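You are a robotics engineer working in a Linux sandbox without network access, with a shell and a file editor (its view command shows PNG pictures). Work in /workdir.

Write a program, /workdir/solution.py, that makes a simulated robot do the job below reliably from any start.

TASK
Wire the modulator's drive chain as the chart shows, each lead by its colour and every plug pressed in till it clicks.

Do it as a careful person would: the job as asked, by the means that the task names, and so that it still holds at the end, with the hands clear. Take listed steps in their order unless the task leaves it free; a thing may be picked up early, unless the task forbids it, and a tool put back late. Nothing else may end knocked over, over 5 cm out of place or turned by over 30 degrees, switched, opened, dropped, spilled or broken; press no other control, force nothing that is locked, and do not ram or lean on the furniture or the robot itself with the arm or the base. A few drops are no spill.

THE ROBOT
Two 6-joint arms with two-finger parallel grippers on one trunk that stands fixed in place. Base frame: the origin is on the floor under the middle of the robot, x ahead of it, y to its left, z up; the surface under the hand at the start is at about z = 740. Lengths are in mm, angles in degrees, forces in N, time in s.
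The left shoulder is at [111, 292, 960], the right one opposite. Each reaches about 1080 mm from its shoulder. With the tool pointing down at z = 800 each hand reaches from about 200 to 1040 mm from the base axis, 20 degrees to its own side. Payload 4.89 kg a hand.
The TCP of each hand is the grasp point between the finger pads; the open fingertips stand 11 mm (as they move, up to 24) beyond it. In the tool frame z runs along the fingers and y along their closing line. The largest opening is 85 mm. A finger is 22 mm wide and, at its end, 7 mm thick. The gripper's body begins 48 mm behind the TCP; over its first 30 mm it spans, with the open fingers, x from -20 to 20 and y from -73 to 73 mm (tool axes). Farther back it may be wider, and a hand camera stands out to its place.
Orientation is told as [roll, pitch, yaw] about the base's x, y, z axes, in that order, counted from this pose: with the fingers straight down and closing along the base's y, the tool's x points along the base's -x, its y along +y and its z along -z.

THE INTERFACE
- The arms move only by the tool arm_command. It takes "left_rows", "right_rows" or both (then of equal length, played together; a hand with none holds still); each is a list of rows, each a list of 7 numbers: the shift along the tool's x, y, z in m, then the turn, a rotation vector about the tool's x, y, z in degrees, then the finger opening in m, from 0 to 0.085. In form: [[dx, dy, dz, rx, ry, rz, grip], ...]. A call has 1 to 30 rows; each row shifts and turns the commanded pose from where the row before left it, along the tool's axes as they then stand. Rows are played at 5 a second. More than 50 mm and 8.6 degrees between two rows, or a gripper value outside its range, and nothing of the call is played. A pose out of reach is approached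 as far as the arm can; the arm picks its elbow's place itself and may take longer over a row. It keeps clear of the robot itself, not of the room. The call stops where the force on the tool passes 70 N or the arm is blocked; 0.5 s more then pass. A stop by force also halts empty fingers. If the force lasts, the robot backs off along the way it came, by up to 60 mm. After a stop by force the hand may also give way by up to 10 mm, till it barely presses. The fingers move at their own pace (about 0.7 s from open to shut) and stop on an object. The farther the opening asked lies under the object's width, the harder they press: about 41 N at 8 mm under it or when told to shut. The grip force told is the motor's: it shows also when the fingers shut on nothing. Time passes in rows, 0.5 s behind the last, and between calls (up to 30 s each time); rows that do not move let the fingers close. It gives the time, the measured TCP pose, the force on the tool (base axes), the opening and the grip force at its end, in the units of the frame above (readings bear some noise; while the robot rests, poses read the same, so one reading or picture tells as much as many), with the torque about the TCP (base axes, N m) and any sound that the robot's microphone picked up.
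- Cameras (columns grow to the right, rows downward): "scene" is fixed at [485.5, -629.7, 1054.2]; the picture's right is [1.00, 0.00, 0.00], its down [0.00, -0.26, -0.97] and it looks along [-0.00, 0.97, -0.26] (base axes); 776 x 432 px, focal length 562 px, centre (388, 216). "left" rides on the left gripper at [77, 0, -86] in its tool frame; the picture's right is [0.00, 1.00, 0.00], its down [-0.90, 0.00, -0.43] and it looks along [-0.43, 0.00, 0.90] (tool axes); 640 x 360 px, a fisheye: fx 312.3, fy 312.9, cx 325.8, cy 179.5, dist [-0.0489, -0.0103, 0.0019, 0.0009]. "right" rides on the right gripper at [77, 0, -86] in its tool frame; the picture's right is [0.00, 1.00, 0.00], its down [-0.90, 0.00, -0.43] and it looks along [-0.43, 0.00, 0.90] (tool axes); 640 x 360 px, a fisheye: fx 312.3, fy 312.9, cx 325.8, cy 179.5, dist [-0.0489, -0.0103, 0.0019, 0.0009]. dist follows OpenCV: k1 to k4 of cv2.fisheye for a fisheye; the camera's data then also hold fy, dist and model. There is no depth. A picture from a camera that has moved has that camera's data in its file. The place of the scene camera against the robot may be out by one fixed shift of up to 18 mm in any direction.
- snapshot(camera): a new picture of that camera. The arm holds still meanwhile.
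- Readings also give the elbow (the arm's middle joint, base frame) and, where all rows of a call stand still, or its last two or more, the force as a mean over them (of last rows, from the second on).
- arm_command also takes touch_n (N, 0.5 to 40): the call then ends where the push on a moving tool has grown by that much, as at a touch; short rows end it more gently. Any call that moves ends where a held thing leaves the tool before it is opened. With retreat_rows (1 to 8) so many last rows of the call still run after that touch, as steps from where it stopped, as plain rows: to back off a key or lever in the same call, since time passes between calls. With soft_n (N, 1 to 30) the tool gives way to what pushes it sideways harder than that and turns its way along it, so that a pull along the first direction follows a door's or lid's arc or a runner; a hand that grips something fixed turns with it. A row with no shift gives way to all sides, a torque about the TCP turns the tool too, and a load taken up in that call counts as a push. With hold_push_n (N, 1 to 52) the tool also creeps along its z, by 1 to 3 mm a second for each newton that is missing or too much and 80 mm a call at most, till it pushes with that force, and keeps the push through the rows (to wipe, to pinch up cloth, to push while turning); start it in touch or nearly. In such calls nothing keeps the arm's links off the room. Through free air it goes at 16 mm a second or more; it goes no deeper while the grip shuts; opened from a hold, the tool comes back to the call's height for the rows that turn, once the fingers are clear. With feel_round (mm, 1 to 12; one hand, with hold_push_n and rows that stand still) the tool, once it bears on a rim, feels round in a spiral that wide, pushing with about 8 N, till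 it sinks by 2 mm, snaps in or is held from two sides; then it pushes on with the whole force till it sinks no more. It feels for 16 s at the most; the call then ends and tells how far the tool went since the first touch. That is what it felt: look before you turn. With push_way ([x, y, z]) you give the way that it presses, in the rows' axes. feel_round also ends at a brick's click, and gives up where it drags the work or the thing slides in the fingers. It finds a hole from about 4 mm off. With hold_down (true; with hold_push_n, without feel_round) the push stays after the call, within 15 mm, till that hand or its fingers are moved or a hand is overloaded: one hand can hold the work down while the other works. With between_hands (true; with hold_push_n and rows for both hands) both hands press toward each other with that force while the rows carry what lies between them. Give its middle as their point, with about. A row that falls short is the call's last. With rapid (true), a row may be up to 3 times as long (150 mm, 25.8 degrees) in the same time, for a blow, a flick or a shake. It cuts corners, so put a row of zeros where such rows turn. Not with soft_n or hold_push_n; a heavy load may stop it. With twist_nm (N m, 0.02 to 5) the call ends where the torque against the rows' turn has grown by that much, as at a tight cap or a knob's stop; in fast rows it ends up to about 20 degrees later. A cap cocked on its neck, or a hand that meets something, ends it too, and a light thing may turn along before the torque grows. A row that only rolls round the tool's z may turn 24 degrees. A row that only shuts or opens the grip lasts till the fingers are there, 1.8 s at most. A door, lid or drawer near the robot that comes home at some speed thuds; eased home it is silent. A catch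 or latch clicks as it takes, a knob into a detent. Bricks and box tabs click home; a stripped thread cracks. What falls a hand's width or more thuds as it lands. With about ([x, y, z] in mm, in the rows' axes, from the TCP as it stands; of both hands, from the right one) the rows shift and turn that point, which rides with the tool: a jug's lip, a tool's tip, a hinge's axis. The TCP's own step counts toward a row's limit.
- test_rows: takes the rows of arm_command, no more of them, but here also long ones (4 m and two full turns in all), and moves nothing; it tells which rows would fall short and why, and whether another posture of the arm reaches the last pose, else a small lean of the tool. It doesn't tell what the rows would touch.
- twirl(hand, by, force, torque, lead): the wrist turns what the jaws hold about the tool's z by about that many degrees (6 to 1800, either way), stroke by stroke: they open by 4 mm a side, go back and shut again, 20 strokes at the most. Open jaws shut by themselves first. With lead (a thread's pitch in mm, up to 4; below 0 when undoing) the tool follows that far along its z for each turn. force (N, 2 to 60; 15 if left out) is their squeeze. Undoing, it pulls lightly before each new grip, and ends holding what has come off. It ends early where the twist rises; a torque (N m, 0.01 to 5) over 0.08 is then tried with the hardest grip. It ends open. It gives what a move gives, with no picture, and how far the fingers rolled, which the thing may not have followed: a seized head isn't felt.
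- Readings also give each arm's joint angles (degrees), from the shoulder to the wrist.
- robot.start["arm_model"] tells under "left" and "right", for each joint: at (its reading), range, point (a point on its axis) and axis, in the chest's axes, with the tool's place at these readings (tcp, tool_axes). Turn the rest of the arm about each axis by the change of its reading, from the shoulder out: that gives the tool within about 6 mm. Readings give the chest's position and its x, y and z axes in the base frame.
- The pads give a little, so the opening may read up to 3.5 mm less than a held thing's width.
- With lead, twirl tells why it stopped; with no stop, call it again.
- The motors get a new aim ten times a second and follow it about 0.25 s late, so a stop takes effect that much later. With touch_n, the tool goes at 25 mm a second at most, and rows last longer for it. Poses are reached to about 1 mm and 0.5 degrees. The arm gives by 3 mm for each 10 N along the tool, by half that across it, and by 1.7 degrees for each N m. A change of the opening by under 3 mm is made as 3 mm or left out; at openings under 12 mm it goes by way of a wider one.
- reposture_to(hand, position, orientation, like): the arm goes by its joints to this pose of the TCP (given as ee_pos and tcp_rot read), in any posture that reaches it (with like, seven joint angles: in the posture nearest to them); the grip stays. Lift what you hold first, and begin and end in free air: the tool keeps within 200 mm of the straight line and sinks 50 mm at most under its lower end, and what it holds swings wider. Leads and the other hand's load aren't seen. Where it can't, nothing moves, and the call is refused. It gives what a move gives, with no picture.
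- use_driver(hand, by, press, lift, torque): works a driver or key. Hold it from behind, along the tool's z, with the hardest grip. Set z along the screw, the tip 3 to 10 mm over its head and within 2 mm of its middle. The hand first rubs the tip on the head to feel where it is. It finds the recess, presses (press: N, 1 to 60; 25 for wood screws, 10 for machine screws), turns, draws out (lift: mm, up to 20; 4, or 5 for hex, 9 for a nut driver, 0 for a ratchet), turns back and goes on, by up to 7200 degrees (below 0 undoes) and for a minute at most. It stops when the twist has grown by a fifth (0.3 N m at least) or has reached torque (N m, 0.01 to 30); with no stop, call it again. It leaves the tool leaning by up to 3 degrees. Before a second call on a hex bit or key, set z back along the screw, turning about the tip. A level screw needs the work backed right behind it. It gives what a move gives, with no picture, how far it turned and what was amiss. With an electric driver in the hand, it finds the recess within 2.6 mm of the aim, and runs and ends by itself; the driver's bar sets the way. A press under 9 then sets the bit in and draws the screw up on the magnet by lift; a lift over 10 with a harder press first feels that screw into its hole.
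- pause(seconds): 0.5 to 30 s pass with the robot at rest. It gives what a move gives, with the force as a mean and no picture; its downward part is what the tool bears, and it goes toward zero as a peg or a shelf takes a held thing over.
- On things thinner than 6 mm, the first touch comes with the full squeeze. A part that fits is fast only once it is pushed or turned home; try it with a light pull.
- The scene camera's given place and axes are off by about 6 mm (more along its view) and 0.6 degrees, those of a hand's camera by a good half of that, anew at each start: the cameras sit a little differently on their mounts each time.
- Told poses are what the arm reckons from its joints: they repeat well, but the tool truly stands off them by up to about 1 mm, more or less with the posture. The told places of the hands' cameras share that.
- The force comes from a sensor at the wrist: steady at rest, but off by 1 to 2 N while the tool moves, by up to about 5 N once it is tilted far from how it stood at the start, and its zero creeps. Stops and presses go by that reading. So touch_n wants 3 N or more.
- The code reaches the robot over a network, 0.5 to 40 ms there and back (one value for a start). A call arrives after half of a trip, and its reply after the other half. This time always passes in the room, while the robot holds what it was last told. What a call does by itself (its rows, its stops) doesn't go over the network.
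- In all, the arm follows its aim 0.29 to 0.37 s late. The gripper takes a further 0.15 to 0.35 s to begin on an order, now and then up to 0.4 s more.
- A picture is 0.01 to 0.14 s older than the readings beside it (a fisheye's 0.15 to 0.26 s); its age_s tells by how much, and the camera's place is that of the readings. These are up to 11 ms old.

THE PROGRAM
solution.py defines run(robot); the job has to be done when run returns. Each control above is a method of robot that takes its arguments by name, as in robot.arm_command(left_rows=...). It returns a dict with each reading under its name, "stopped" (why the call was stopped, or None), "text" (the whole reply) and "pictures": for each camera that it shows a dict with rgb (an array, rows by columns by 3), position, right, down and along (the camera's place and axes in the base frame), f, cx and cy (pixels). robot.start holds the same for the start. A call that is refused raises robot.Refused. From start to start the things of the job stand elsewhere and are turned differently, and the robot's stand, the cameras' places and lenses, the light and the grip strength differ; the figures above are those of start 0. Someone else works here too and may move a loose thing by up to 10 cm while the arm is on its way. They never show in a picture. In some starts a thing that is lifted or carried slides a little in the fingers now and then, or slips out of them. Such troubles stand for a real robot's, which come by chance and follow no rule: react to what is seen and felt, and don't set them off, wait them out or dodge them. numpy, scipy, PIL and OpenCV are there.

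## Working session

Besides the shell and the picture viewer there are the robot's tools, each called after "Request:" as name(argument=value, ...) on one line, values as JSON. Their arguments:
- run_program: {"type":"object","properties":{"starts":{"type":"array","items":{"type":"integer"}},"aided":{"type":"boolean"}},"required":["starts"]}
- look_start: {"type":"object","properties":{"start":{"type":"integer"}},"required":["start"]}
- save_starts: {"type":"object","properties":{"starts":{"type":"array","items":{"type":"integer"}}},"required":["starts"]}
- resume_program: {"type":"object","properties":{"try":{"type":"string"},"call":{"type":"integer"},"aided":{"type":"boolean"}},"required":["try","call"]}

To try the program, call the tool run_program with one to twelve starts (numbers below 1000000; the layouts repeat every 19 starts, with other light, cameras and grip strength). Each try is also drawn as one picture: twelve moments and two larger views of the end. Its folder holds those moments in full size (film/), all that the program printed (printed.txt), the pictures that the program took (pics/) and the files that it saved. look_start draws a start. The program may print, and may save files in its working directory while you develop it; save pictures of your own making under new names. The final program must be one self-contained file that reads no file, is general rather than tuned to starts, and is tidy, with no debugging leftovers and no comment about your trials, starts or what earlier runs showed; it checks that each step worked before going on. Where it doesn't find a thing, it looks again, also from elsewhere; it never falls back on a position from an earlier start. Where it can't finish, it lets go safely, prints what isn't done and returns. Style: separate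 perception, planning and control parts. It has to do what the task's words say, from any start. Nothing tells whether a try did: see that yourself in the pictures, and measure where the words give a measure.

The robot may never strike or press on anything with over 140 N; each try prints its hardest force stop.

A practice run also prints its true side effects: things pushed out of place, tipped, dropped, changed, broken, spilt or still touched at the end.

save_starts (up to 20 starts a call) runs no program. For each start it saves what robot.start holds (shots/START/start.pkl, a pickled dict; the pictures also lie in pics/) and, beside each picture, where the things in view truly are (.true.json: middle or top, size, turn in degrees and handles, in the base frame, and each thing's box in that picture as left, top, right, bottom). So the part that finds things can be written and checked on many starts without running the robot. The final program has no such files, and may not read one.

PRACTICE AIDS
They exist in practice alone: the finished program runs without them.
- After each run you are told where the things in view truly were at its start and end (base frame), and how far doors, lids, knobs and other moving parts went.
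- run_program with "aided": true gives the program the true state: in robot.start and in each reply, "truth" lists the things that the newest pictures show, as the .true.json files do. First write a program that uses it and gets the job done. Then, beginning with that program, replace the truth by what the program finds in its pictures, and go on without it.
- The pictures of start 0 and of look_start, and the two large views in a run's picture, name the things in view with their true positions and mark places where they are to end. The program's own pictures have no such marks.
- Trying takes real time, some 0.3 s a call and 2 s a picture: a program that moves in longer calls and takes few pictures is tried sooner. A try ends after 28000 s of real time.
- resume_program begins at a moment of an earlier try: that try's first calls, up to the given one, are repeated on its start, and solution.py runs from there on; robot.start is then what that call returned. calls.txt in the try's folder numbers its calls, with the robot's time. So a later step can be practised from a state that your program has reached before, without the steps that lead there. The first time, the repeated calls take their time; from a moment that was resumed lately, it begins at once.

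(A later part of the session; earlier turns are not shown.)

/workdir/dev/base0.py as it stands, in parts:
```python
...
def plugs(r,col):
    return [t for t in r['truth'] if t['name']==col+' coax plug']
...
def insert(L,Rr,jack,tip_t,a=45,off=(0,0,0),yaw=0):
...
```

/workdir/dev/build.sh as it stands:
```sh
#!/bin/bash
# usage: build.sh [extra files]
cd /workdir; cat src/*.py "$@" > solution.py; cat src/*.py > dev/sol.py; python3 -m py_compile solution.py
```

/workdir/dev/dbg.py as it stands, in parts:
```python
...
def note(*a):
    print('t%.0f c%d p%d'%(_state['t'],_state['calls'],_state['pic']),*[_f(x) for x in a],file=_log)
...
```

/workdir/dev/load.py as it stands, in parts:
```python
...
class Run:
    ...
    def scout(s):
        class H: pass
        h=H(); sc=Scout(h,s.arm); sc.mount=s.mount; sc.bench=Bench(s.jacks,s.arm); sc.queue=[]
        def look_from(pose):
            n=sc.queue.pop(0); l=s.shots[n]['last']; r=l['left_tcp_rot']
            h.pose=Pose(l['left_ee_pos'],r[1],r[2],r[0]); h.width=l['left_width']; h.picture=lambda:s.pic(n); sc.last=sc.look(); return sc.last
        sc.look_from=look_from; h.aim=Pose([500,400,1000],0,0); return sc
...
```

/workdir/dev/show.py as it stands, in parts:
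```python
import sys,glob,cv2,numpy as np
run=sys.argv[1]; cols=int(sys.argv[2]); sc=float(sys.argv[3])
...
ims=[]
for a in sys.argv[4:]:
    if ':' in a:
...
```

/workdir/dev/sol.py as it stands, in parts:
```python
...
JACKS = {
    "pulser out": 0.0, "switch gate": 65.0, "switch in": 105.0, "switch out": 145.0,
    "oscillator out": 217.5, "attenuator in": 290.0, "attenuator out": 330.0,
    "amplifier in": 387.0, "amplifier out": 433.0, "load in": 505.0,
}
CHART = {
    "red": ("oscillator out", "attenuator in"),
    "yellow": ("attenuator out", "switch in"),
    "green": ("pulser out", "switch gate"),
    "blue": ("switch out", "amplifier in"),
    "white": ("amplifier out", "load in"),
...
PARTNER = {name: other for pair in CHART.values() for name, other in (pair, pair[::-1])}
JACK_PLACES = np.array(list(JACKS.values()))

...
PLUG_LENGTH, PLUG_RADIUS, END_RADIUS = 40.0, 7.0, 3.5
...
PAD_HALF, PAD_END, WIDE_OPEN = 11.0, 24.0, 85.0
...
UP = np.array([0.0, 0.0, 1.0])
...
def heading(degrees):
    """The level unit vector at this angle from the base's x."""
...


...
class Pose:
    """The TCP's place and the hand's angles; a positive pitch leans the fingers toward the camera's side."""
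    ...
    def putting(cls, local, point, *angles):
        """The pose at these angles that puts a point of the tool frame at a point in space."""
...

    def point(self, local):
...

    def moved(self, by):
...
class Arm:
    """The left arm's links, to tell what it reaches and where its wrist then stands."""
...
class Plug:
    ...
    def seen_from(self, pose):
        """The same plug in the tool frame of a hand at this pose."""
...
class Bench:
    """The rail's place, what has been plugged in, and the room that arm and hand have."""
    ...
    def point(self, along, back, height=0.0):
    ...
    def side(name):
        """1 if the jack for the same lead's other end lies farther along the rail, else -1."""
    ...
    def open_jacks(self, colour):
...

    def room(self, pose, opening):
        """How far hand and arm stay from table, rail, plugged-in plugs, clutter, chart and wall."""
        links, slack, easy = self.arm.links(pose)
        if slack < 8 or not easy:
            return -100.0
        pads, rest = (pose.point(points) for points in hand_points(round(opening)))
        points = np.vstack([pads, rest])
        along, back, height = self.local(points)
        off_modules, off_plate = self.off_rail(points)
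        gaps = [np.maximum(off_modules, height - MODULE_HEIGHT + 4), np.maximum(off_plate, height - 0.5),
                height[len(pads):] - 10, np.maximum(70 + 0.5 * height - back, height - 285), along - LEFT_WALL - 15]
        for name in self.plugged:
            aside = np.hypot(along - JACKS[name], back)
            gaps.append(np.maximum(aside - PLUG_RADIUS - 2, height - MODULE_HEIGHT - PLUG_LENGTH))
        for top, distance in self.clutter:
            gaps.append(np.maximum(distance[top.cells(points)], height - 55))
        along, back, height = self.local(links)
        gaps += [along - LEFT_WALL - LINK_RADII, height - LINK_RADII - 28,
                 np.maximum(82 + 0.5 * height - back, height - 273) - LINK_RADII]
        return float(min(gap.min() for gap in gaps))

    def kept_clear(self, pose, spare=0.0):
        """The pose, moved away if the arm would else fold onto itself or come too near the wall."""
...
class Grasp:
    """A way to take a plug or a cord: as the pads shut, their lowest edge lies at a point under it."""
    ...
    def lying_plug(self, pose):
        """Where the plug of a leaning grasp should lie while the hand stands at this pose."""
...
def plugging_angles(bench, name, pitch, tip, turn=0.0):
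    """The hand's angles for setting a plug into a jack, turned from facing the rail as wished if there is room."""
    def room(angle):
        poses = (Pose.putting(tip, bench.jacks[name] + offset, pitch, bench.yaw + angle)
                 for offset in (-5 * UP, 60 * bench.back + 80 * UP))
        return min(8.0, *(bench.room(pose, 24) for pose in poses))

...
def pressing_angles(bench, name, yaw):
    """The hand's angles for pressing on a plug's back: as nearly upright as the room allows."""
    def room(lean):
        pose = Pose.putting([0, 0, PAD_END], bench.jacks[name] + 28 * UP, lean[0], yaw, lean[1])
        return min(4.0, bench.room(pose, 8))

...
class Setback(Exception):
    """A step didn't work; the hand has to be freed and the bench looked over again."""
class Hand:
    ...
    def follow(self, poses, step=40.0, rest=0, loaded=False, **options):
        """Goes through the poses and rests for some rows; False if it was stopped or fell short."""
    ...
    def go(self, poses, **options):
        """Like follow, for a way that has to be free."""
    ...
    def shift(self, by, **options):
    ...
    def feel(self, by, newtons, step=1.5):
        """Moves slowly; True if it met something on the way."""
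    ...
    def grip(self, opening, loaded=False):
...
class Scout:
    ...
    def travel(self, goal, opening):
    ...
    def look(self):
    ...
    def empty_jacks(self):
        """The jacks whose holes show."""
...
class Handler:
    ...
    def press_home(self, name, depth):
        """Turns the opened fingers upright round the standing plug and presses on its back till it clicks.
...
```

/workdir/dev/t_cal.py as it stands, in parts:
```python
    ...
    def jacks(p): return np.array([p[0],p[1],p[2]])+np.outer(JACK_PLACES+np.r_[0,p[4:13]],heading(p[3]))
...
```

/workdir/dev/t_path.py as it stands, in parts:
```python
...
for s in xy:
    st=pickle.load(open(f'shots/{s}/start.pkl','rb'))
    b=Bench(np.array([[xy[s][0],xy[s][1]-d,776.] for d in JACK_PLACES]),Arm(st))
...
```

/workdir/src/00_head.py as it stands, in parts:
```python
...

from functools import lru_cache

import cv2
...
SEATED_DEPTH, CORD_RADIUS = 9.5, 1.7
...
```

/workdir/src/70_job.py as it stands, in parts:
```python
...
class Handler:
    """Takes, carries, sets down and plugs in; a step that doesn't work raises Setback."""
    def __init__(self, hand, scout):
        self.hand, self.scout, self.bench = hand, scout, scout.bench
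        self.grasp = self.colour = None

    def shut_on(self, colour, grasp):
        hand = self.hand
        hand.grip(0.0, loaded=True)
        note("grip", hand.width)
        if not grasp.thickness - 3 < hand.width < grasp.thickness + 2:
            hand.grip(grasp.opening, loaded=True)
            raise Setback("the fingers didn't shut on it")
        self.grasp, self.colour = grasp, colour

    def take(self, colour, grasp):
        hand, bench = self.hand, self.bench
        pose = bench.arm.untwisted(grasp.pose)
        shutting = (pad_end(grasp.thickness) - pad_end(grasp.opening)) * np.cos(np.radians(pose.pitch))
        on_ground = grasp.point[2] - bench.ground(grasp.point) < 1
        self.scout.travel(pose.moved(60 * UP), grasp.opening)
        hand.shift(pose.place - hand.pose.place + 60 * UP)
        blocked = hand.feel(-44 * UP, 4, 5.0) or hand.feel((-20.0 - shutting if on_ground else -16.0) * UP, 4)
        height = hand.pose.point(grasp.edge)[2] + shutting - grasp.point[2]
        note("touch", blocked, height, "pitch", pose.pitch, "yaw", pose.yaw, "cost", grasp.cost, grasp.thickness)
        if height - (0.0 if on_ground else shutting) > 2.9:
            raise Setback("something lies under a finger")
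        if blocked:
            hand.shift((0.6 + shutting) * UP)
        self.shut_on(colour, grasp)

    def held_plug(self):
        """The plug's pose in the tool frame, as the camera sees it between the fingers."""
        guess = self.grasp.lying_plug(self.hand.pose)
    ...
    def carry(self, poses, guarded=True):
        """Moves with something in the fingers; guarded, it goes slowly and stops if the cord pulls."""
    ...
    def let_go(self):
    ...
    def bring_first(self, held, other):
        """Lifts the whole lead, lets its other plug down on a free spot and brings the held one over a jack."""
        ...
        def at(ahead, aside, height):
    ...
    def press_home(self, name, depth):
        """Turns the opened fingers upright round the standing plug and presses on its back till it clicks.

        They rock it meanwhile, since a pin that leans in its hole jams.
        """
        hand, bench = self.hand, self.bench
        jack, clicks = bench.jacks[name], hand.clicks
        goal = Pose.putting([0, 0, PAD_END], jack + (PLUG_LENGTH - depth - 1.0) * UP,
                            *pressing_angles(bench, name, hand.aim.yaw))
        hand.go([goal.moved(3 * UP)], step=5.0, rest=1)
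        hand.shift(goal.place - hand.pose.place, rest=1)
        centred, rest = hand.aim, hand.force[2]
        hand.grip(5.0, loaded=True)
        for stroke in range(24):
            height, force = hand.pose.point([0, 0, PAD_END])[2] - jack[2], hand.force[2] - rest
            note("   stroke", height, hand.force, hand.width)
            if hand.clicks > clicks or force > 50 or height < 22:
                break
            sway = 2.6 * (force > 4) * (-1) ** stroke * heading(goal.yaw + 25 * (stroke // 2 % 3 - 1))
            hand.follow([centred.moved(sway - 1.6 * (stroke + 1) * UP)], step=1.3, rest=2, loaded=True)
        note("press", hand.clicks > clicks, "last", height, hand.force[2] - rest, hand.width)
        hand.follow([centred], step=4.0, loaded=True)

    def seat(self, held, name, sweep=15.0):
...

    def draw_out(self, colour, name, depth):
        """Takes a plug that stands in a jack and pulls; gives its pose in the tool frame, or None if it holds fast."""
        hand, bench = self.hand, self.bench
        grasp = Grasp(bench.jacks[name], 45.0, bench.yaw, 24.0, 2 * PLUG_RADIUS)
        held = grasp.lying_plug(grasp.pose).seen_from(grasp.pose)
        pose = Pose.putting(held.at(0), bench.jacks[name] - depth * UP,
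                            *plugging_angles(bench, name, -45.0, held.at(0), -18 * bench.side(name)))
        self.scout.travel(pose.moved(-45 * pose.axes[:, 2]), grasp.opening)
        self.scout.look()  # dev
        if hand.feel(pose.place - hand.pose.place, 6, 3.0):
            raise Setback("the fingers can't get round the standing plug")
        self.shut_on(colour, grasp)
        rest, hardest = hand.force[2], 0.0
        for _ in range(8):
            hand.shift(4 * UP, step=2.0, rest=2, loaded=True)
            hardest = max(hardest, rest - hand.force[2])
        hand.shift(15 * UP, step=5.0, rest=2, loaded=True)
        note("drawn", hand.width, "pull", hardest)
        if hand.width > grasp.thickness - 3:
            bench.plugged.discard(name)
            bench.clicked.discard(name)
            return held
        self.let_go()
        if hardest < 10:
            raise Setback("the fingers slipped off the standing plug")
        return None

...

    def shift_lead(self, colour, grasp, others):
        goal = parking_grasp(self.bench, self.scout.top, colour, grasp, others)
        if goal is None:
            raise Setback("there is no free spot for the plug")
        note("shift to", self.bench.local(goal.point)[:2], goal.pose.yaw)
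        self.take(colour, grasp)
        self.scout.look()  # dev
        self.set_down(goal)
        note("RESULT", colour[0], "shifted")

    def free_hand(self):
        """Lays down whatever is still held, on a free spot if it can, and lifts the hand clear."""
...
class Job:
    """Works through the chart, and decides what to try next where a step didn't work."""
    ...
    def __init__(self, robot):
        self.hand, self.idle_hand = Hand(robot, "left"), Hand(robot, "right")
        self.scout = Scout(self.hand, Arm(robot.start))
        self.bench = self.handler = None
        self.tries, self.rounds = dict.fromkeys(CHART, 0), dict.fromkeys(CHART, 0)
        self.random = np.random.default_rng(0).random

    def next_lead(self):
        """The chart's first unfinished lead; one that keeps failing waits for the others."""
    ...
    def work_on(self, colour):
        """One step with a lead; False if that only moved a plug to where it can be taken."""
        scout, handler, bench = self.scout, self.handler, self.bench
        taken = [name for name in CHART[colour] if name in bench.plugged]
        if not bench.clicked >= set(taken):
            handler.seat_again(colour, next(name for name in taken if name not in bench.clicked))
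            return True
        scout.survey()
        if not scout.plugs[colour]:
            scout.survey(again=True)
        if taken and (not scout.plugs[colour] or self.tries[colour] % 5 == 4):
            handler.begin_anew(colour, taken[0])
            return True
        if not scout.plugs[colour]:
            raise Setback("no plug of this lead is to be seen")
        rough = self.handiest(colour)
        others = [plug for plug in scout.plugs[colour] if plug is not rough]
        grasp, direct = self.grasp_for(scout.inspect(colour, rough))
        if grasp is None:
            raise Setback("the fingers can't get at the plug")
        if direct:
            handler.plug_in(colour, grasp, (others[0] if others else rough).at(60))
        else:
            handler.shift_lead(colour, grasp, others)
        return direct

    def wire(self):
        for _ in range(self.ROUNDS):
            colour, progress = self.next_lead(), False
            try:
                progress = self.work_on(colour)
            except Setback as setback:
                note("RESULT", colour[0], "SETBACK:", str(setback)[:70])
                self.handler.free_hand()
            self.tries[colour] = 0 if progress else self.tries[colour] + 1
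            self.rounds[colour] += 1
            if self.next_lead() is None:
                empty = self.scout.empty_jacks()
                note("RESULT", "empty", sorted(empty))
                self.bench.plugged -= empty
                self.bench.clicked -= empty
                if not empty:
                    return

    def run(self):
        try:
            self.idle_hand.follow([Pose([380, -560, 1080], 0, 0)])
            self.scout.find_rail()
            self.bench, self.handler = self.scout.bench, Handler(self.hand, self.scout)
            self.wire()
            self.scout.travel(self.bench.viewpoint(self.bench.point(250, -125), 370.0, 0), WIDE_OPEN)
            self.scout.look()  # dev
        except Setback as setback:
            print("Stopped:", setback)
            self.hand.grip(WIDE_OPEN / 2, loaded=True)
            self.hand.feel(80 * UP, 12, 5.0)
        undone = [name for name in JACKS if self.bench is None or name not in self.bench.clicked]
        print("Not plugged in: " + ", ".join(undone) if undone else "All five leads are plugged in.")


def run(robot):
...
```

```bash
cd /workdir && cat > dev/probes.py <<'EOF'
import re,glob,sys
for f in sorted(sum([glob.glob(f'/workdir/runs/{r}_start*/log.txt') for r in sys.argv[1:]],[])):
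    top=None; seq=[]; pushes=[]; strokes=[]
    for l in open(f):
        m=re.search(r' top (\S+)',l)
        if m: top=float(m[1]); seq=[]; pushes=[]; strokes=[]
        m=re.search(r'push (\S+) \[(\S+) (\S+) (\S+)\]',l)
        if m: pushes.append((float(m[1]),float(m[4])))
        m=re.search(r'probe \[(\S+) (\S+)\] depth (\S+) force \[\S+ \S+ (\S+)\]',l)
        if m: seq.append('(%g,%g)%.1f@%.0f'%tuple(map(float,m.groups()))); pushes=[]
        m=re.search(r'stroke (\S+) \[\S+ \S+ (\S+)\]',l)
        if m: strokes.append((m[1],m[2]))
        m=re.search(r'RESULT (\w\d) (\w+)',l)
        if m:
            d=float(seq[-1].split(')')[1].split('@')[0])
            if m[2]=='NOCLICK' or len(seq)>2 or abs(top)>1.4 or (d<3.3 and m[2]=='P'): print(f.split('/')[-2],l.split()[2],m[1],m[2],'top',top,' '.join(seq[-5:]),len(seq),strokes[-1:] )
EOF
python3 dev/probes.py 014 016
```

```text
014_start13 p38 y2 NOCLICK top 0.55 (0,0)4.2@17 1 [('32.7', '52.6')]
014_start14 p38 y2 NOCLICK top -1.05 (0,0)0.2@9 (-2.5,0)2.8@15 2 [('33.2', '50.4')]
014_start17 p23 r2 ok top -1.7 (0,0)8.9@13 1 []
014_start17 p73 b1 P top -0.45 (2.5,0)-0.2@8 (-5,0)-0.0@8 (5,0)0.0@10 (0,-2.5)0.1@8 (0,2.5)3.6@17 7 [('30.0', '18.9')]
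014_start17 p101 w2 NOCLICK top -0.97 (0,0)6.6@18 1 [('30.7', '51.1')]
014_start17 p103 w2 NOCLICK top 1.13 (0,0)6.4@18 1 [('31.5', '52.8')]
014_start17 p105 w2 NOCLICK top 0.46 (0,0)6.2@17 1 [('31.6', '52.2')]
014_start6 p23 r2 P top -2.0 (0,0)5.6@18 1 [('30.0', '15.8')]
014_start6 p74 b2 ok top 0.8 (0,0)-0.1@8 (-2.5,0)0.8@10 (2.5,0)-0.1@9 (-5,0)9.2@15 4 []
016_start21 p59 g2 P top -1.71 (0,0)4.7@19 1 [('29.7', '16.5')]
016_start23 p59 g2 P top 1.11 (-2.5,0)0.1@11 (2.5,0)0.2@11 (-5,0)0.0@8 (5,0)0.2@11 (0,-2.5)5.0@17 6 [('30.2', '13.6')]
016_start23 p67 b1 P top -1.76 (0,0)5.3@17 1 [('30.8', '14.9')]
016_start23 p89 w2 P top -1.6 (0,0)5.7@17 1 [('30.3', '11.0')]
016_start24 p16 r1 NOCLICK top -0.03 (0,0)5.1@17 1 [('30.6', '51.5')]
016_start24 p18 r1 NOCLICK top 1.44 (0,0)4.8@18 1 [('31.9', '52.2')]
016_start29 p16 r1 ok top 1.46 (0,0)8.6@15 1 []
016_start29 p53 g2 P top 0.09 (0,0)0.2@8 (-2.5,0)2.7@16 2 [('29.9', '17.9')]
016_start30 p23 r2 NOCLICK top 0.32 (-2.5,-2.5)-0.1@9 (-2.5,2.5)-0.2@10 (2.5,-2.5)-0.2@8 (2.5,2.5)-0.3@8 (-7.5,0)3.1@18 12 [('20.8', '0.65')]
016_start31 p76 w1 NOCLICK top -0.11 (0,0)4.3@18 1 [('32.4', '52.8')]
016_start31 p78 w1 NOCLICK top -0.97 (0,0)4.0@18 1 [('33.0', '49.8')]
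016_start31 p80 w1 P top -1.51 (0,0)4.5@18 1 [('29.7', '18.6')]
016_start34 p61 b1 P top -1.48 (0,0)5.2@18 1 [('30.8', '14.5')]
016_start34 p68 b2 P top -1.49 (0,0)5.3@18 1 [('31.3', '13.6')]
```

```bash
cd /workdir && python3 dev/show.py 016_start24 3 0.9 16 17 19 016_start31:76 016_start31:77 016_start31:79; grep -E "drawn|press " runs/016_start24/log.txt | head -5; grep -E "drawn|press " runs/016_start31/log.txt | tail -5;  grep -B22 "w1 NOCLICK" runs/016_start31/log.txt | grep stroke | awk '{printf "%s %s %s %s %s | ", $5,$6,$7,$8,$9} END{print ""}'; grep -B22 "r1 NOCLICK" runs/016_start24/log.txt | grep stroke | awk '{printf "%s %s %s %s %s | ", $5,$6,$7,$8,$9} END{print ""}'
```

```text
t160 c78 p16 press False last 30.6 51.1 7.2
t190 c94 p17 drawn 14.1 pull 11.5
t270 c132 p18 press False last 31.9 52.0 2.3
t299 c148 p19 drawn 14.1 pull 19.6
t360 c177 p20 press True last 30.0 17.3 1.90
t991 c449 p76 press False last 32.4 53.0 4.1
t1021 c465 p77 drawn 13.9 pull 6.4
t1105 c505 p78 press False last 33.0 50.2 2.0
t1136 c521 p79 drawn 13.9 pull 3.4
t1198 c551 p80 press True last 29.7 18.6 3.7
35.0 [-0.34 0.02 1.65] 3.7 | 35.0 [-0.43 0.08 4.5] 3.7 | 34.7 [0.41 -0.42 8.2] 3.7 | 34.2 [-2.9 -0.44 10.6] 4.1 | 34.2 [1.18 -0.91 12.3] 4.1 | 34.1 [-2.0 -1.87 16.1] 4.1 | 33.5 [0.51 0.49 18.0] 4.1 | 33.6 [-3.9 -0.14 19.9] 4.4 | 33.5 [1.55 -2.1 20.7] 4.4 | 32.9 [-4.1 -1.50 25.8] 4.4 | 33.0 [1.70 -0.82 27.2] 4.4 | 32.6 [-4.0 -3.5 29.5] 4.8 | 32.5 [1.01 0.54 32.4] 4.4 | 32.3 [-8.5 -1.92 35.5] 4.8 | 32.3 [2.4 -3.3 35.8] 4.8 | 32.5 [-9.6 -2.0 41.4] 4.1 | 32.4 [2.3 1.56 41.7] 4.1 | 32.4 [-8.5 -2.6 46.3] 4.1 | 32.4 [-1.76 4.0 47.9] 4.1 | 32.4 [-11.9 2.4 52.8] 4.1 | 35.3 [-0.03 0.00 1.14] 3.7 | 35.2 [-0.55 0.18 4.2] 3.7 | 35.3 [0.26 0.00 6.6] 3.7 | 34.7 [-2.5 -0.95 10.5] 3.7 | 34.8 [-0.01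 0.73 12.1] 3.7 | 34.4 [-2.9 -1.36 14.1] 4.1 | 34.4 [0.31 1.34 17.9] 3.7 | 32.7 [-2.5 -0.23 17.9] 6.8 | 34.0 [0.65 -0.57 22.0] 1.70 | 33.7 [-4.1 -2.7 25.0] 1.70 | 33.8 [2.2 0.74 26.6] 1.70 | 33.5 [-3.6 -3.4 30.6] 1.70 | 33.2 [1.67 2.3 33.0] 1.70 | 33.2 [-6.1 -2.4 34.9] 1.70 | 33.2 [4.2 -0.52 37.4] 2.0 | 33.1 [-7.0 -3.1 40.6] 2.0 | 33.0 [-0.41 3.0 43.9] 2.0 | 33.1 [-6.7 -5.1 46.4] 2.0 | 33.0 [-2.1 3.5 49.8] 2.0 | 
34.4 [0.02 -0.33 0.31] 5.7 | 34.1 [-0.58 -0.14 4.1] 5.7 | 33.8 [-1.07 0.22 6.6] 5.7 | 32.8 [-2.6 0.37 8.6] 6.8 | 33.1 [1.63 -0.76 10.4] 6.8 | 32.7 [-4.4 0.97 13.2] 6.8 | 32.7 [1.89 0.06 16.5] 6.8 | 32.3 [-4.5 3.0 19.4] 6.8 | 32.3 [1.04 -1.56 21.0] 6.8 | 31.5 [-6.0 2.2 25.1] 6.8 | 31.5 [0.95 -0.16 27.0] 6.8 | 31.1 [-8.3 1.53 30.7] 6.8 | 31.1 [1.29 0.78 31.1] 6.8 | 31.0 [-12.2 5.0 37.9] 6.8 | 30.9 [-2.6 -1.52 38.2] 6.8 | 30.8 [-14.4 5.2 44.6] 7.2 | 30.8 [-1.70 0.09 44.3] 7.2 | 30.7 [-15.7 3.5 49.0] 7.2 | 30.6 [-6.0 3.4 51.5] 7.2 | 34.9 [0.01 -0.28 1.72] 2.3 | 34.8 [0.00 -0.50 0.60] 4.9 | 34.5 [-1.02 -0.23 6.5] 4.9 | 34.3 [-2.5 -1.69 9.3] 4.9 | 33.3 [0.06 0.63 12.2] 5.7 | 32.4 [-2.9 -2.0 13.2] 6.8 | 33.0 [0.39 1.45 15.7] 1.90 | 32.5 [-6.5 -1.94 20.1] 2.3 | 32.6 [-0.33 -0.81 21.0] 2.3 | 32.2 [-9.2 -2.9 25.1] 2.7 | 32.1 [-0.74 -0.11 27.6] 1.90 | 32.0 [-9.3 -5.4 31.7] 2.3 | 31.8 [-6.3 1.94 33.2] 1.90 | 31.8 [-16.3 -3.4 39.4] 1.90 | 31.7 [-4.4 -2.1 40.8] 2.3 | 31.9 [-15.5 -4.1 45.5] 2.3 | 31.9 [-8.6 0.55 48.1] 1.90 | 31.9 [-17.8 -5.8 52.2] 2.3 | 
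```

View /workdir/tmp/a.png

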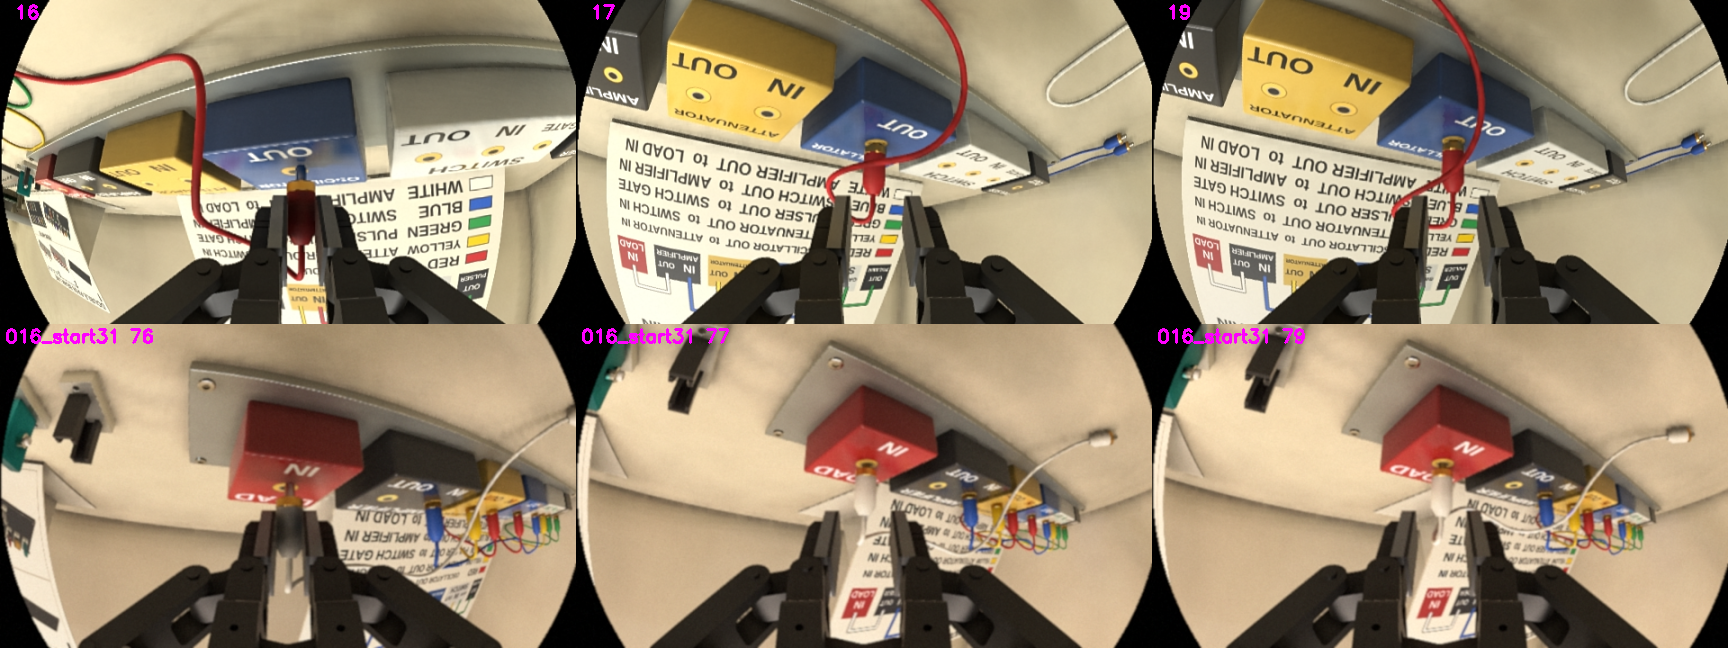

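```bash
cd /workdir && cp -r src old/src4 && python3 - <<'EOF'
def sub(f,a,b):
    s=open(f).read(); assert s.count(a)==1,(f,a,s.count(a)); open(f,'w').write(s.replace(a,b))
j='src/70_job.py'
sub(j,'''        They rock it meanwhile, since a pin that leans in its hole jams.
''','''        They rock it meanwhile and give way to a one-sided force, since a pin that leans in its hole jams.
''')
sub(j,'''        centred, rest = hand.aim, hand.force[2]
        hand.grip(5.0, loaded=True)
        for stroke in range(24):
            height, force = hand.pose.point([0, 0, PAD_END])[2] - jack[2], hand.force[2] - rest
            note("   stroke", height, hand.force, hand.width)
            if hand.clicks > clicks or force > 50 or height < 22:
                break
            sway = 2.6 * (force > 4) * (-1) ** stroke * heading(goal.yaw + 25 * (stroke // 2 % 3 - 1))
            hand.follow([centred.moved(sway - 1.6 * (stroke + 1) * UP)], step=1.3, rest=2, loaded=True)
        note("press", hand.clicks > clicks, "last", height, hand.force[2] - rest, hand.width)
        hand.follow([centred], step=4.0, loaded=True)
''','''        above, rest, drift, force = hand.aim, hand.force, np.zeros(3), np.zeros(3)
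        hand.grip(5.0, loaded=True)
        for stroke in range(24):
            height, before, force = hand.pose.point([0, 0, PAD_END])[2] - jack[2], force, hand.force - rest
            note("   stroke", height, force, hand.width, drift[:2], (hand.pose.place - above.place)[:2])
            if hand.clicks > clicks or force[2] > 50 or height < 22:
                break
            drift += np.clip(0.2 * (before + force) * [1, 1, 0], -1.2, 1.2)
            sway = 2.6 * (force[2] > 4) * (-1) ** stroke * heading(goal.yaw + 25 * (stroke // 2 % 3 - 1))
            hand.follow([above.moved(drift + sway - 1.6 * (stroke + 1) * UP)], step=1.3, rest=2, loaded=True)
        note("press", hand.clicks > clicks, "last", height, force[2], hand.width)
        hand.follow([above], step=4.0, loaded=True)
        if height < 22 and hand.clicks == clicks:
            bench.forget(name)
            raise Setback("the plug has toppled out of its jack")
''')
sub(j,'''    def draw_out(self, colour, name, depth):
        """Takes a plug that stands in a jack and pulls; gives its pose in the tool frame, or None if it holds fast."""
        hand, bench = self.hand, self.bench
        grasp = Grasp(bench.jacks[name], 45.0, bench.yaw, 24.0, 2 * PLUG_RADIUS)
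        held = grasp.lying_plug(grasp.pose).seen_from(grasp.pose)
        pose = Pose.putting(held.at(0), bench.jacks[name] - depth * UP,
                            *plugging_angles(bench, name, -45.0, held.at(0), -18 * bench.side(name)))
        self.scout.travel(pose.moved(-45 * pose.axes[:, 2]), grasp.opening)
        self.scout.look()  # dev
        if hand.feel(pose.place - hand.pose.place, 6, 3.0):
            raise Setback("the fingers can't get round the standing plug")
        self.shut_on(colour, grasp)
        rest, hardest = hand.force[2], 0.0
''','''    def take_standing(self, name, depth):
        """Shuts the fingers on the plug in a jack and gives its pose in the tool frame; an empty jack is noted."""
        hand, bench = self.hand, self.bench
        grasp = Grasp(bench.jacks[name], 45.0, bench.yaw, 24.0, 2 * PLUG_RADIUS)
        held = grasp.lying_plug(grasp.pose).seen_from(grasp.pose)
        for turn in (-18, 18, 0):
            pose = Pose.putting(held.at(0), bench.jacks[name] - depth * UP,
                                *plugging_angles(bench, name, -45.0, held.at(0), turn * bench.side(name)))
            self.scout.travel(pose.moved(-45 * pose.axes[:, 2]), grasp.opening)
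            self.scout.look()  # dev
            if not hand.feel(pose.place - hand.pose.place, 6, 3.0):
                break
            hand.go([pose.moved(-45 * pose.axes[:, 2])], step=10.0)
        else:
            raise Setback("the fingers can't get round the standing plug")
        try:
            self.shut_on(COLOUR_AT[name], grasp)
        except Setback:
            if hand.shut_width < 6:
                bench.forget(name)
            raise
        return held

    def draw_out(self, name, depth):
        """Takes a plug that stands in a jack and pulls; gives its pose in the tool frame, or None if it holds fast."""
        hand = self.hand
        held = self.take_standing(name, depth)
        rest, hardest = hand.force[2], 0.0
''')
sub(j,'''        if hand.width > grasp.thickness - 3:
            bench.plugged.discard(name)
            bench.clicked.discard(name)
            return held
''','''        if self.holding:
            self.bench.forget(name)
            return held
''')
EOF
grep -n "thickness - 3\|draw_out\|seat_again\|begin_anew" src/70_job.py
```

```text
18:        if not grasp.thickness - 3 < hand.width < grasp.thickness + 2:
55:        if hand.width < self.grasp.thickness - 3:
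223:    def draw_out(self, name, depth):
241:    def seat_again(self, colour, name):
244:        held = self.draw_out(colour, name, SEATED_DEPTH - 3.5)
251:    def begin_anew(self, colour, name):
253:        held = self.draw_out(colour, name, SEATED_DEPTH)
272:        if self.grasp is not None and hand.width > self.grasp.thickness - 3:
279:            if hand.width > self.grasp.thickness - 3:
326:            handler.seat_again(colour, next(name for name in taken if name not in bench.clicked))
332:            handler.begin_anew(colour, taken[0])
```

```bash
cd /workdir && python3 - <<'EOF'
def sub(f,a,b):
    s=open(f).read(); assert s.count(a)==1,(f,a,s.count(a)); open(f,'w').write(s.replace(a,b))
p='src/40_plan.py'
sub(p,'''    def room(self, pose, opening):
        """How far hand and arm stay from table, rail, plugged-in plugs, clutter, chart and wall."""''','''    def forget(self, name):
        self.plugged.discard(name)
        self.clicked.discard(name)

    def room(self, pose, opening, at_jack=None):
        """How far hand and arm stay from table, rail, clutter, chart, wall and the plugs in other jacks."""''')
sub(p,"        for name in self.plugged:\n","        for name in self.plugged - {at_jack}:\n")
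sub(p,"bench.room(pose, 24) for","bench.room(pose, 24, name) for")
sub(p,"return min(4.0, bench.room(pose, 8))","return min(4.0, bench.room(pose, 8, name))")
sub('src/00_head.py','JACK_PLACES =','COLOUR_AT = {name: colour for colour, pair in CHART.items() for name in pair}\nJACK_PLACES =')
EOF
cat src/0*.py src/[1-6]*.py > dev/sol.py; cat > dev/t_press.py <<'EOF'
import sys,pickle,numpy as np
sys.path.insert(0,sys.argv[1]); from sol import *
xy={0:(613,440),1:(663,440),2:(613,490),3:(613,540),6:(763,440),11:(563,490),12:(663,490)}
for s in xy:
    st=pickle.load(open(f'shots/{s}/start.pkl','rb'))
    b=Bench(np.array([[xy[s][0],xy[s][1]-d,776.] for d in JACK_PLACES]),Arm(st))
    g=Grasp(b.jacks['load in'],45.,0,24,14); held=g.lying_plug(g.pose).seen_from(g.pose); out=[]
    for name in JACKS:
        for turn in (-18*b.side(name),0):
            b.plugged=set(JACKS)-{name}
            yaw=plugging_angles(b,name,-45,held.at(0),turn)[1]; b.plugged=set(JACKS)
            a=pressing_angles(b,name,yaw); pose=Pose.putting([0,0,PAD_END],b.jacks[name]+30*UP,*a)
            mv=np.linalg.norm(b.kept_clear(pose).place-pose.place)
            if name=='pulser out' or a[0] or a[2] or mv or abs(yaw-turn)>1: out.append('%d t%d: y%.0f p%d r%d mv%.1f'%(JACKS[name],turn,yaw,a[0],a[2],mv))
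    print(s,' | '.join(out))
EOF
cat old/src4/*.py > /tmp/o/sol.py; python3 dev/t_press.py /tmp/o; echo; python3 dev/t_press.py dev
```

```text
0 0 t-18: y6 p0 r4 mv0.0 | 0 t0: y6 p0 r4 mv0.0 | 65 t18: y0 p0 r0 mv0.0 | 105 t-18: y0 p0 r0 mv0.0 | 145 t-18: y0 p0 r0 mv0.0 | 290 t18: y0 p0 r0 mv0.0
1 0 t-18: y12 p0 r4 mv0.0 | 0 t0: y12 p0 r4 mv0.0 | 65 t18: y0 p0 r0 mv0.0 | 105 t-18: y0 p0 r0 mv0.0 | 145 t-18: y0 p0 r0 mv0.0 | 290 t18: y0 p0 r0 mv0.0
2 0 t-18: y0 p0 r0 mv0.0 | 0 t0: y0 p0 r0 mv0.0 | 65 t18: y0 p0 r0 mv0.0 | 105 t-18: y0 p0 r0 mv0.0 | 145 t-18: y0 p0 r0 mv0.0 | 290 t18: y0 p0 r0 mv0.0
3 0 t-18: y-6 p0 r0 mv0.0 | 0 t0: y0 p0 r0 mv0.0 | 65 t18: y0 p0 r0 mv0.0 | 105 t-18: y0 p0 r0 mv0.0 | 145 t-18: y0 p0 r0 mv0.0 | 290 t18: y0 p0 r0 mv0.0
6 0 t-18: y12 p0 r4 mv0.0 | 0 t0: y12 p0 r4 mv0.0 | 65 t18: y0 p0 r0 mv0.0 | 105 t-18: y0 p0 r0 mv0.0 | 145 t-18: y0 p0 r0 mv0.0 | 290 t18: y0 p0 r0 mv0.0
11 0 t-18: y0 p0 r0 mv0.0 | 0 t0: y0 p0 r0 mv0.0 | 65 t18: y0 p0 r0 mv0.0 | 105 t-18: y0 p0 r0 mv0.0 | 145 t-18: y0 p0 r0 mv0.0 | 290 t18: y0 p0 r0 mv0.0
12 0 t-18: y6 p0 r0 mv0.0 | 0 t0: y6 p0 r0 mv0.0 | 65 t18: y0 p0 r0 mv0.0 | 105 t-18: y0 p0 r0 mv0.0 | 145 t-18: y0 p0 r0 mv0.0 | 290 t18: y0 p0 r0 mv0.0

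0 0 t-18: y6 p0 r4 mv0.0 | 0 t0: y6 p0 r4 mv0.0 | 65 t18: y0 p0 r0 mv0.0 | 105 t-18: y0 p0 r0 mv0.0 | 145 t-18: y0 p0 r0 mv0.0 | 290 t18: y0 p0 r0 mv0.0
1 0 t-18: y12 p0 r4 mv0.0 | 0 t0: y12 p0 r4 mv0.0 | 65 t18: y0 p0 r0 mv0.0 | 105 t-18: y0 p0 r0 mv0.0 | 145 t-18: y0 p0 r0 mv0.0 | 290 t18: y0 p0 r0 mv0.0
2 0 t-18: y0 p0 r0 mv0.0 | 0 t0: y0 p0 r0 mv0.0 | 65 t18: y0 p0 r0 mv0.0 | 105 t-18: y0 p0 r0 mv0.0 | 145 t-18: y0 p0 r0 mv0.0 | 290 t18: y0 p0 r0 mv0.0
3 0 t-18: y-6 p0 r0 mv0.0 | 0 t0: y0 p0 r0 mv0.0 | 65 t18: y0 p0 r0 mv0.0 | 105 t-18: y0 p0 r0 mv0.0 | 145 t-18: y0 p0 r0 mv0.0 | 290 t18: y0 p0 r0 mv0.0
6 0 t-18: y12 p0 r7 mv0.0 | 0 t0: y12 p0 r7 mv0.0 | 65 t18: y0 p0 r0 mv0.0 | 105 t-18: y0 p0 r0 mv0.0 | 145 t-18: y0 p0 r0 mv0.0 | 290 t18: y0 p0 r0 mv0.0
11 0 t-18: y0 p0 r0 mv0.0 | 0 t0: y0 p0 r0 mv0.0 | 65 t18: y0 p0 r0 mv0.0 | 105 t-18: y0 p0 r0 mv0.0 | 145 t-18: y0 p0 r0 mv0.0 | 290 t18: y0 p0 r0 mv0.0
12 0 t-18: y6 p0 r4 mv0.0 | 0 t0: y6 p0 r4 mv0.0 | 65 t18: y0 p0 r0 mv0.0 | 105 t-18: y0 p0 r0 mv0.0 | 145 t-18: y0 p0 r0 mv0.0 | 290 t18: y0 p0 r0 mv0.0
```

```bash
cd /workdir && python3 - <<'EOF'
import re
j='src/70_job.py'; s=open(j).read()
def sub(a,b):
    global s
    assert s.count(a)==1,(a,s.count(a)); s=s.replace(a,b)
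def between(a,b,new):
    global s
    i,k=s.index(a),s.index(b); assert i<k; s=s[:i]+new+s[k:]
between('''        self.grasp = self.colour = None
''','''    def take(self, colour''','''        self.grasp = self.colour = None
        self.turns = cycle((-18, 0, 18))

    @property
    def holding(self):
        return self.grasp is not None and self.hand.width > self.grasp.thickness - 3

    def shut_on(self, colour, grasp):
        """Shuts the fingers and gives the width that they came to; unless that is the thing's, they open again."""
        hand = self.hand
        hand.grip(0.0, loaded=True)
        width = hand.width
        note("grip", width)
        if grasp.thickness - 3 < width < grasp.thickness + 2:
            self.grasp, self.colour = grasp, colour
        else:
            hand.grip(grasp.opening, loaded=True)
        return width

''')
sub('''            hand.shift((0.6 + shutting) * UP)
        self.shut_on(colour, grasp)
''','''            hand.shift((0.6 + shutting) * UP)
        self.shut_on(colour, grasp)
        if not self.holding:
            raise Setback("the fingers didn't shut on it")
''')
sub('''        if hand.width < self.grasp.thickness - 3:
            raise Setback("it slipped''','''        if not self.holding:
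            raise Setback("it slipped''')
between('''    def take_standing''','''    def shift_lead''','''    def feel_for(self, name, depth):
        """Shuts the fingers where a jack's plug would stand, and notes whether one does.

        Gives the pose that such a plug has in the tool frame.
        """
        hand, bench = self.hand, self.bench
        grasp = Grasp(bench.jacks[name], 45.0, bench.yaw, 24.0, 2 * PLUG_RADIUS)
        held = grasp.lying_plug(grasp.pose).seen_from(grasp.pose)
        angles = plugging_angles(bench, name, -45.0, held.at(0), next(self.turns) * bench.side(name))
        pose = Pose.putting(held.at(0), bench.jacks[name] - depth * UP, *angles)
        self.scout.travel(pose.moved(-45 * pose.axes[:, 2]), grasp.opening)
        self.scout.look()  # dev
        if hand.feel(pose.place - hand.pose.place, 6, 3.0):
            raise Setback("the fingers can't get at the jack")
        if self.shut_on(COLOUR_AT[name], grasp) > PLUG_RADIUS:
            bench.plugged.add(name)
        else:
            bench.forget(name)
        return held

    def check_jack(self, name):
        """Whether a plug stands in the jack."""
        self.feel_for(name, SEATED_DEPTH - 1.5)
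        self.let_go()
        note("RESULT", "felt", name, name in self.bench.plugged)
        return name in self.bench.plugged

    def draw_out(self, name, depth):
        """Takes a plug that stands in a jack and pulls; gives its pose in the tool frame, or None if it holds fast."""
        hand = self.hand
        held = self.feel_for(name, depth)
        if not self.holding:
            raise Setback("the fingers didn't shut on a standing plug")
        rest, hardest = hand.force[2], 0.0
        for _ in range(8):
            hand.shift(4 * UP, step=2.0, rest=2, loaded=True)
            hardest = max(hardest, rest - hand.force[2])
        hand.shift(15 * UP, step=5.0, rest=2, loaded=True)
        note("drawn", hand.width, "pull", hardest)
        if self.holding:
            self.bench.forget(name)
            return held
        self.let_go()
        if hardest < 10:
            raise Setback("the fingers slipped off the standing plug")
        return None

    def seat_again(self, name):
        """Draws out a plug that didn't click, trails its cord aside and seats it anew."""
        hand, bench = self.hand, self.bench
        held = self.draw_out(name, SEATED_DEPTH - 3.5)
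        if held is None:
            bench.clicked.add(name)
            return
        self.carry([hand.aim.moved(35 * UP), hand.aim.moved(55 * UP + 40 * (bench.side(name) * bench.along + bench.back))])
        self.seat(held, name, 25.0)

    def begin_anew(self, name):
        """Draws a lead's first plug out again, so as to lift the lead and lay its other end afresh."""
        held = self.draw_out(name, SEATED_DEPTH)
        if held is None:
            raise Setback("the plug doesn't come out")
        note("RESULT", self.colour[0], "anew")
        self.seat(held, self.bring_first(held, self.bench.point(JACKS[name], -30)))

''')
sub('''        if self.grasp is not None and hand.width > self.grasp.thickness - 3:
''','''        if self.holding:
''')
sub('''            if hand.width > self.grasp.thickness - 3:
''','''            if self.holding:
''')
sub('handler.seat_again(colour, next(','handler.seat_again(next(')
sub('''        if taken and (not scout.plugs[colour] or self.tries[colour] % 5 == 4):
            handler.begin_anew(colour, taken[0])
''','''        if not scout.plugs[colour] and any(handler.check_jack(name) for name in bench.open_jacks(colour)):
            return False
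        if taken and (not scout.plugs[colour] or self.tries[colour] % 5 == 4):
            handler.begin_anew(taken[0])
''')
sub('''"""One step with a lead; False if that only moved a plug to where it can be taken."""''','''"""One step with a lead; True if that put a plug into a jack."""''')
between('''    def wire(self):''','''    def run(self):''','''    def check_wiring(self):
        """Feels for the plug wherever a jack looks empty; True if all are in."""
        for name in self.scout.empty_jacks():
            self.handler.check_jack(name)
        return self.next_lead() is None

    def wire(self):
        for _ in range(self.ROUNDS):
            colour, progress = self.next_lead(), False
            try:
                if colour is not None:
                    progress = self.work_on(colour)
                elif self.check_wiring():
                    return
            except Setback as setback:
                note("RESULT", str(colour)[0], "SETBACK:", str(setback)[:70])
                self.handler.free_hand()
            self.tries[colour] = 0 if progress else self.tries[colour] + 1
            self.rounds[colour] += 1

''')
sub('dict.fromkeys(CHART, 0), dict.fromkeys(CHART, 0)','Counter(), Counter()')
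open(j,'w').write(s)
h='src/00_head.py'; s=open(h).read()
sub('from functools import lru_cache\n','from collections import Counter\nfrom functools import lru_cache\nfrom itertools import cycle\n'); open(h,'w').write(s)
EOF
cat > dev/mkresume.py <<'EOF'
# builds a dev entry that restores the calibration of earlier tries: mkresume.py ENTRY_BODY_FILE run:...
import sys; sys.path.insert(0,'/workdir/dev')
from load import *
cals={}
for name in sys.argv[2:]:
    r=Run(name); cals[name]=(r.mount.tolist(),r.jacks.tolist())
open('/workdir/dev/entry.py','w').write('''

CALS=%r
def restore(robot,name):
    job=Job(robot); mount,jacks=CALS[name]; sc=job.scout
    sc.mount=np.array(mount); sc.bench=job.bench=Bench(np.array(jacks),sc.arm); job.hand.keep_clear=sc.bench.kept_clear
    job.handler=Handler(job.hand,sc); return job
'''%cals+open(sys.argv[1]).read())
EOF
dev/build.sh dev/dbg.py; for r in 016_start24 016_start31 014_start13 014_start14; do grep -B26 NOCLICK runs/$r/log.txt | grep -E "probe|NOCLICK" | cut -c1-90; done; sed -n 52,58p runs/016_start24/calls.txt | cut -c1-220
```

```text
t115 c55 p16  probe [0.00 0.00] depth 5.1 force [-0.71 0.44 17.3]
t162 c79 p16 RESULT r1 NOCLICK
t226 c110 p18  probe [0.00 0.00] depth 4.8 force [-1.58 -1.00 17.8]
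t273 c133 p18 RESULT r1 NOCLICK
t943 c425 p76  probe [0.00 0.00] depth 4.3 force [-2.6 0.70 18.5]
t994 c450 p76 RESULT w1 NOCLICK
t1060 c482 p78  probe [0.00 0.00] depth 4.0 force [0.24 0.74 18.2]
t1109 c506 p78 RESULT w1 NOCLICK
t404 c177 p38  probe [0.00 0.00] depth 4.2 force [-1.53 -0.47 17.2]
t451 c201 p38 RESULT y2 NOCLICK
t423 c191 p38  probe [-2.5 0.00] depth 2.8 force [0.41 -0.51 15.1]
t468 c214 p38 RESULT y2 NOCLICK
52 110.5 s arm_command
53 112.0 s arm_command
54 113.5 s arm_command
55 115.0 s arm_command
56 116.0 s arm_command
57 118.0 s arm_command
58 120.3 s arm_command
```

```bash
cd /workdir && cat > dev/body.py <<'EOF'
def run(robot):
    t=robot.start['t']
    cases={116:('016_start24','oscillator out',5.1),227:('016_start24','oscillator out',4.8),944:('016_start31','load in',4.3),1061:('016_start31','load in',4.0),405:('014_start13','attenuator out',4.2),424:('014_start14','attenuator out',2.8)}
    name,jack,depth=cases[min(cases,key=lambda k:abs(k-t))]
    job=restore(robot,name); h=job.hand
    h.grip(24.0,loaded=True); job.bench.plugged.add(jack)
    job.handler.press_home(jack,depth)
    note('RESULT',name,t,h.clicks)
    job.handler.let_go()
EOF
python3 dev/mkresume.py dev/body.py 016_start24 016_start31 014_start13 014_start14 && dev/build.sh dev/entry.py dev/dbg.py
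```

```text
(no output)
```

Request:
resume_program(try="016_start24", call=56)

```text
start 24: the program ran to its end; ended at 145 s after 15 calls; force stops 0; side effects: none; picture: runs/017_start24/film.png
truly, at the start (base frame, mm): blue coax lead middle [610.0, 534.0, 743.0]; blue coax plug middle [507.0, 535.0, 747.0], turned -76.0 degrees; blue coax plug middle [520.0, 484.0, 747.0], turned -76.0 degrees; red coax lead middle [617.0, 262.0, 772.0]; red coax plug middle [533.0, 310.0, 747.0], turned -102.0 degrees; red coax plug middle [522.0, 258.0, 747.0], turned -102.0 degrees; white coax lead middle [504.0, 310.0, 743.0]; white coax plug middle [401.0, 308.0, 747.0], turned -73.0 degrees; white coax plug middle [417.0, 256.0, 747.0], turned -73.0 degrees; green coax lead middle [492.0, 55.0, 743.0]; green coax plug middle [401.0, 104.0, 747.0], turned -103.0 degrees; green coax plug middle [389.0, 51.0, 747.0], turned -103.0 degrees; yellow coax lead middle [567.0, -46.0, 742.0]; yellow coax plug middle [479.0, -10.0, 747.0], turned -81.0 degrees; yellow coax plug middle [487.0, -63.0, 747.0], turned -81.0 degrees; slotted holder middle [548.0, -190.0, 757.0], turned -90.0 degrees
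truly, at the end (base frame, mm): blue coax lead middle [610.0, 534.0, 743.0]; blue coax plug middle [507.0, 535.0, 747.0], turned -76.0 degrees; blue coax plug middle [520.0, 484.0, 747.0], turned -76.0 degrees; red coax lead middle [603.0, 177.0, 773.0]; red coax plug middle [506.0, 86.0, 749.0], turned -69.0 degrees; red coax plug middle [663.0, 222.0, 786.0], turned -116.0 degrees; white coax lead middle [504.0, 310.0, 743.0]; white coax plug middle [401.0, 308.0, 747.0], turned -73.0 degrees; white coax plug middle [417.0, 256.0, 747.0], turned -73.0 degrees; green coax lead middle [492.0, 55.0, 743.0]; green coax plug middle [401.0, 103.0, 747.0], turned -103.0 degrees; green coax plug middle [389.0, 51.0, 747.0], turned -103.0 degrees; yellow coax lead middle [567.0, -46.0, 742.0]; yellow coax plug middle [479.0, -10.0, 747.0], turned -81.0 degrees; yellow coax plug middle [487.0, -63.0, 747.0], turned -81.0 degrees; wiring chart middle [906.0, 210.0, 873.0], turned -86.0 degrees
016_start24 116.0 1;
```

Request:
resume_program(try="016_start24", call=111)

```text
start 24: the program ran to its end; ended at 257 s after 15 calls; force stops 0; side effects: none; picture: runs/018_start24/film.png
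truly, at the start (base frame, mm): blue coax lead middle [610.0, 534.0, 743.0]; blue coax plug middle [507.0, 535.0, 747.0], turned -76.0 degrees; blue coax plug middle [520.0, 484.0, 747.0], turned -76.0 degrees; red coax lead middle [617.0, 262.0, 772.0]; red coax plug middle [533.0, 310.0, 747.0], turned -102.0 degrees; red coax plug middle [522.0, 258.0, 747.0], turned -102.0 degrees; white coax lead middle [504.0, 310.0, 743.0]; white coax plug middle [401.0, 308.0, 747.0], turned -73.0 degrees; white coax plug middle [417.0, 256.0, 747.0], turned -73.0 degrees; green coax lead middle [492.0, 55.0, 743.0]; green coax plug middle [401.0, 104.0, 747.0], turned -103.0 degrees; green coax plug middle [389.0, 51.0, 747.0], turned -103.0 degrees; yellow coax lead middle [567.0, -46.0, 742.0]; yellow coax plug middle [479.0, -10.0, 747.0], turned -81.0 degrees; yellow coax plug middle [487.0, -63.0, 747.0], turned -81.0 degrees; slotted holder middle [548.0, -190.0, 757.0], turned -90.0 degrees
truly, at the end (base frame, mm): blue coax lead middle [610.0, 534.0, 743.0]; red coax lead middle [618.0, 173.0, 777.0]; red coax plug middle [504.0, 90.0, 748.0], turned 11.0 degrees; red coax plug middle [664.0, 223.0, 787.0], turned -113.0 degrees; white coax lead middle [504.0, 310.0, 743.0]; white coax plug middle [401.0, 308.0, 747.0], turned -73.0 degrees; white coax plug middle [417.0, 256.0, 747.0], turned -73.0 degrees; green coax lead middle [492.0, 55.0, 743.0]; green coax plug middle [401.0, 103.0, 747.0], turned -103.0 degrees; green coax plug middle [389.0, 51.0, 747.0], turned -103.0 degrees; yellow coax lead middle [567.0, -46.0, 742.0]; yellow coax plug middle [479.0, -10.0, 747.0], turned -81.0 degrees; yellow coax plug middle [487.0, -63.0, 747.0], turned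 -81.0 degrees; wiring chart middle [906.0, 210.0, 873.0], turned -86.0 degrees; isolator middle [448.0, -585.0, 762.0], turned -90.0 degrees; slotted holder middle [448.0, -510.0, 757.0], turned -90.0 degrees
016_start24 227.3 1;
```

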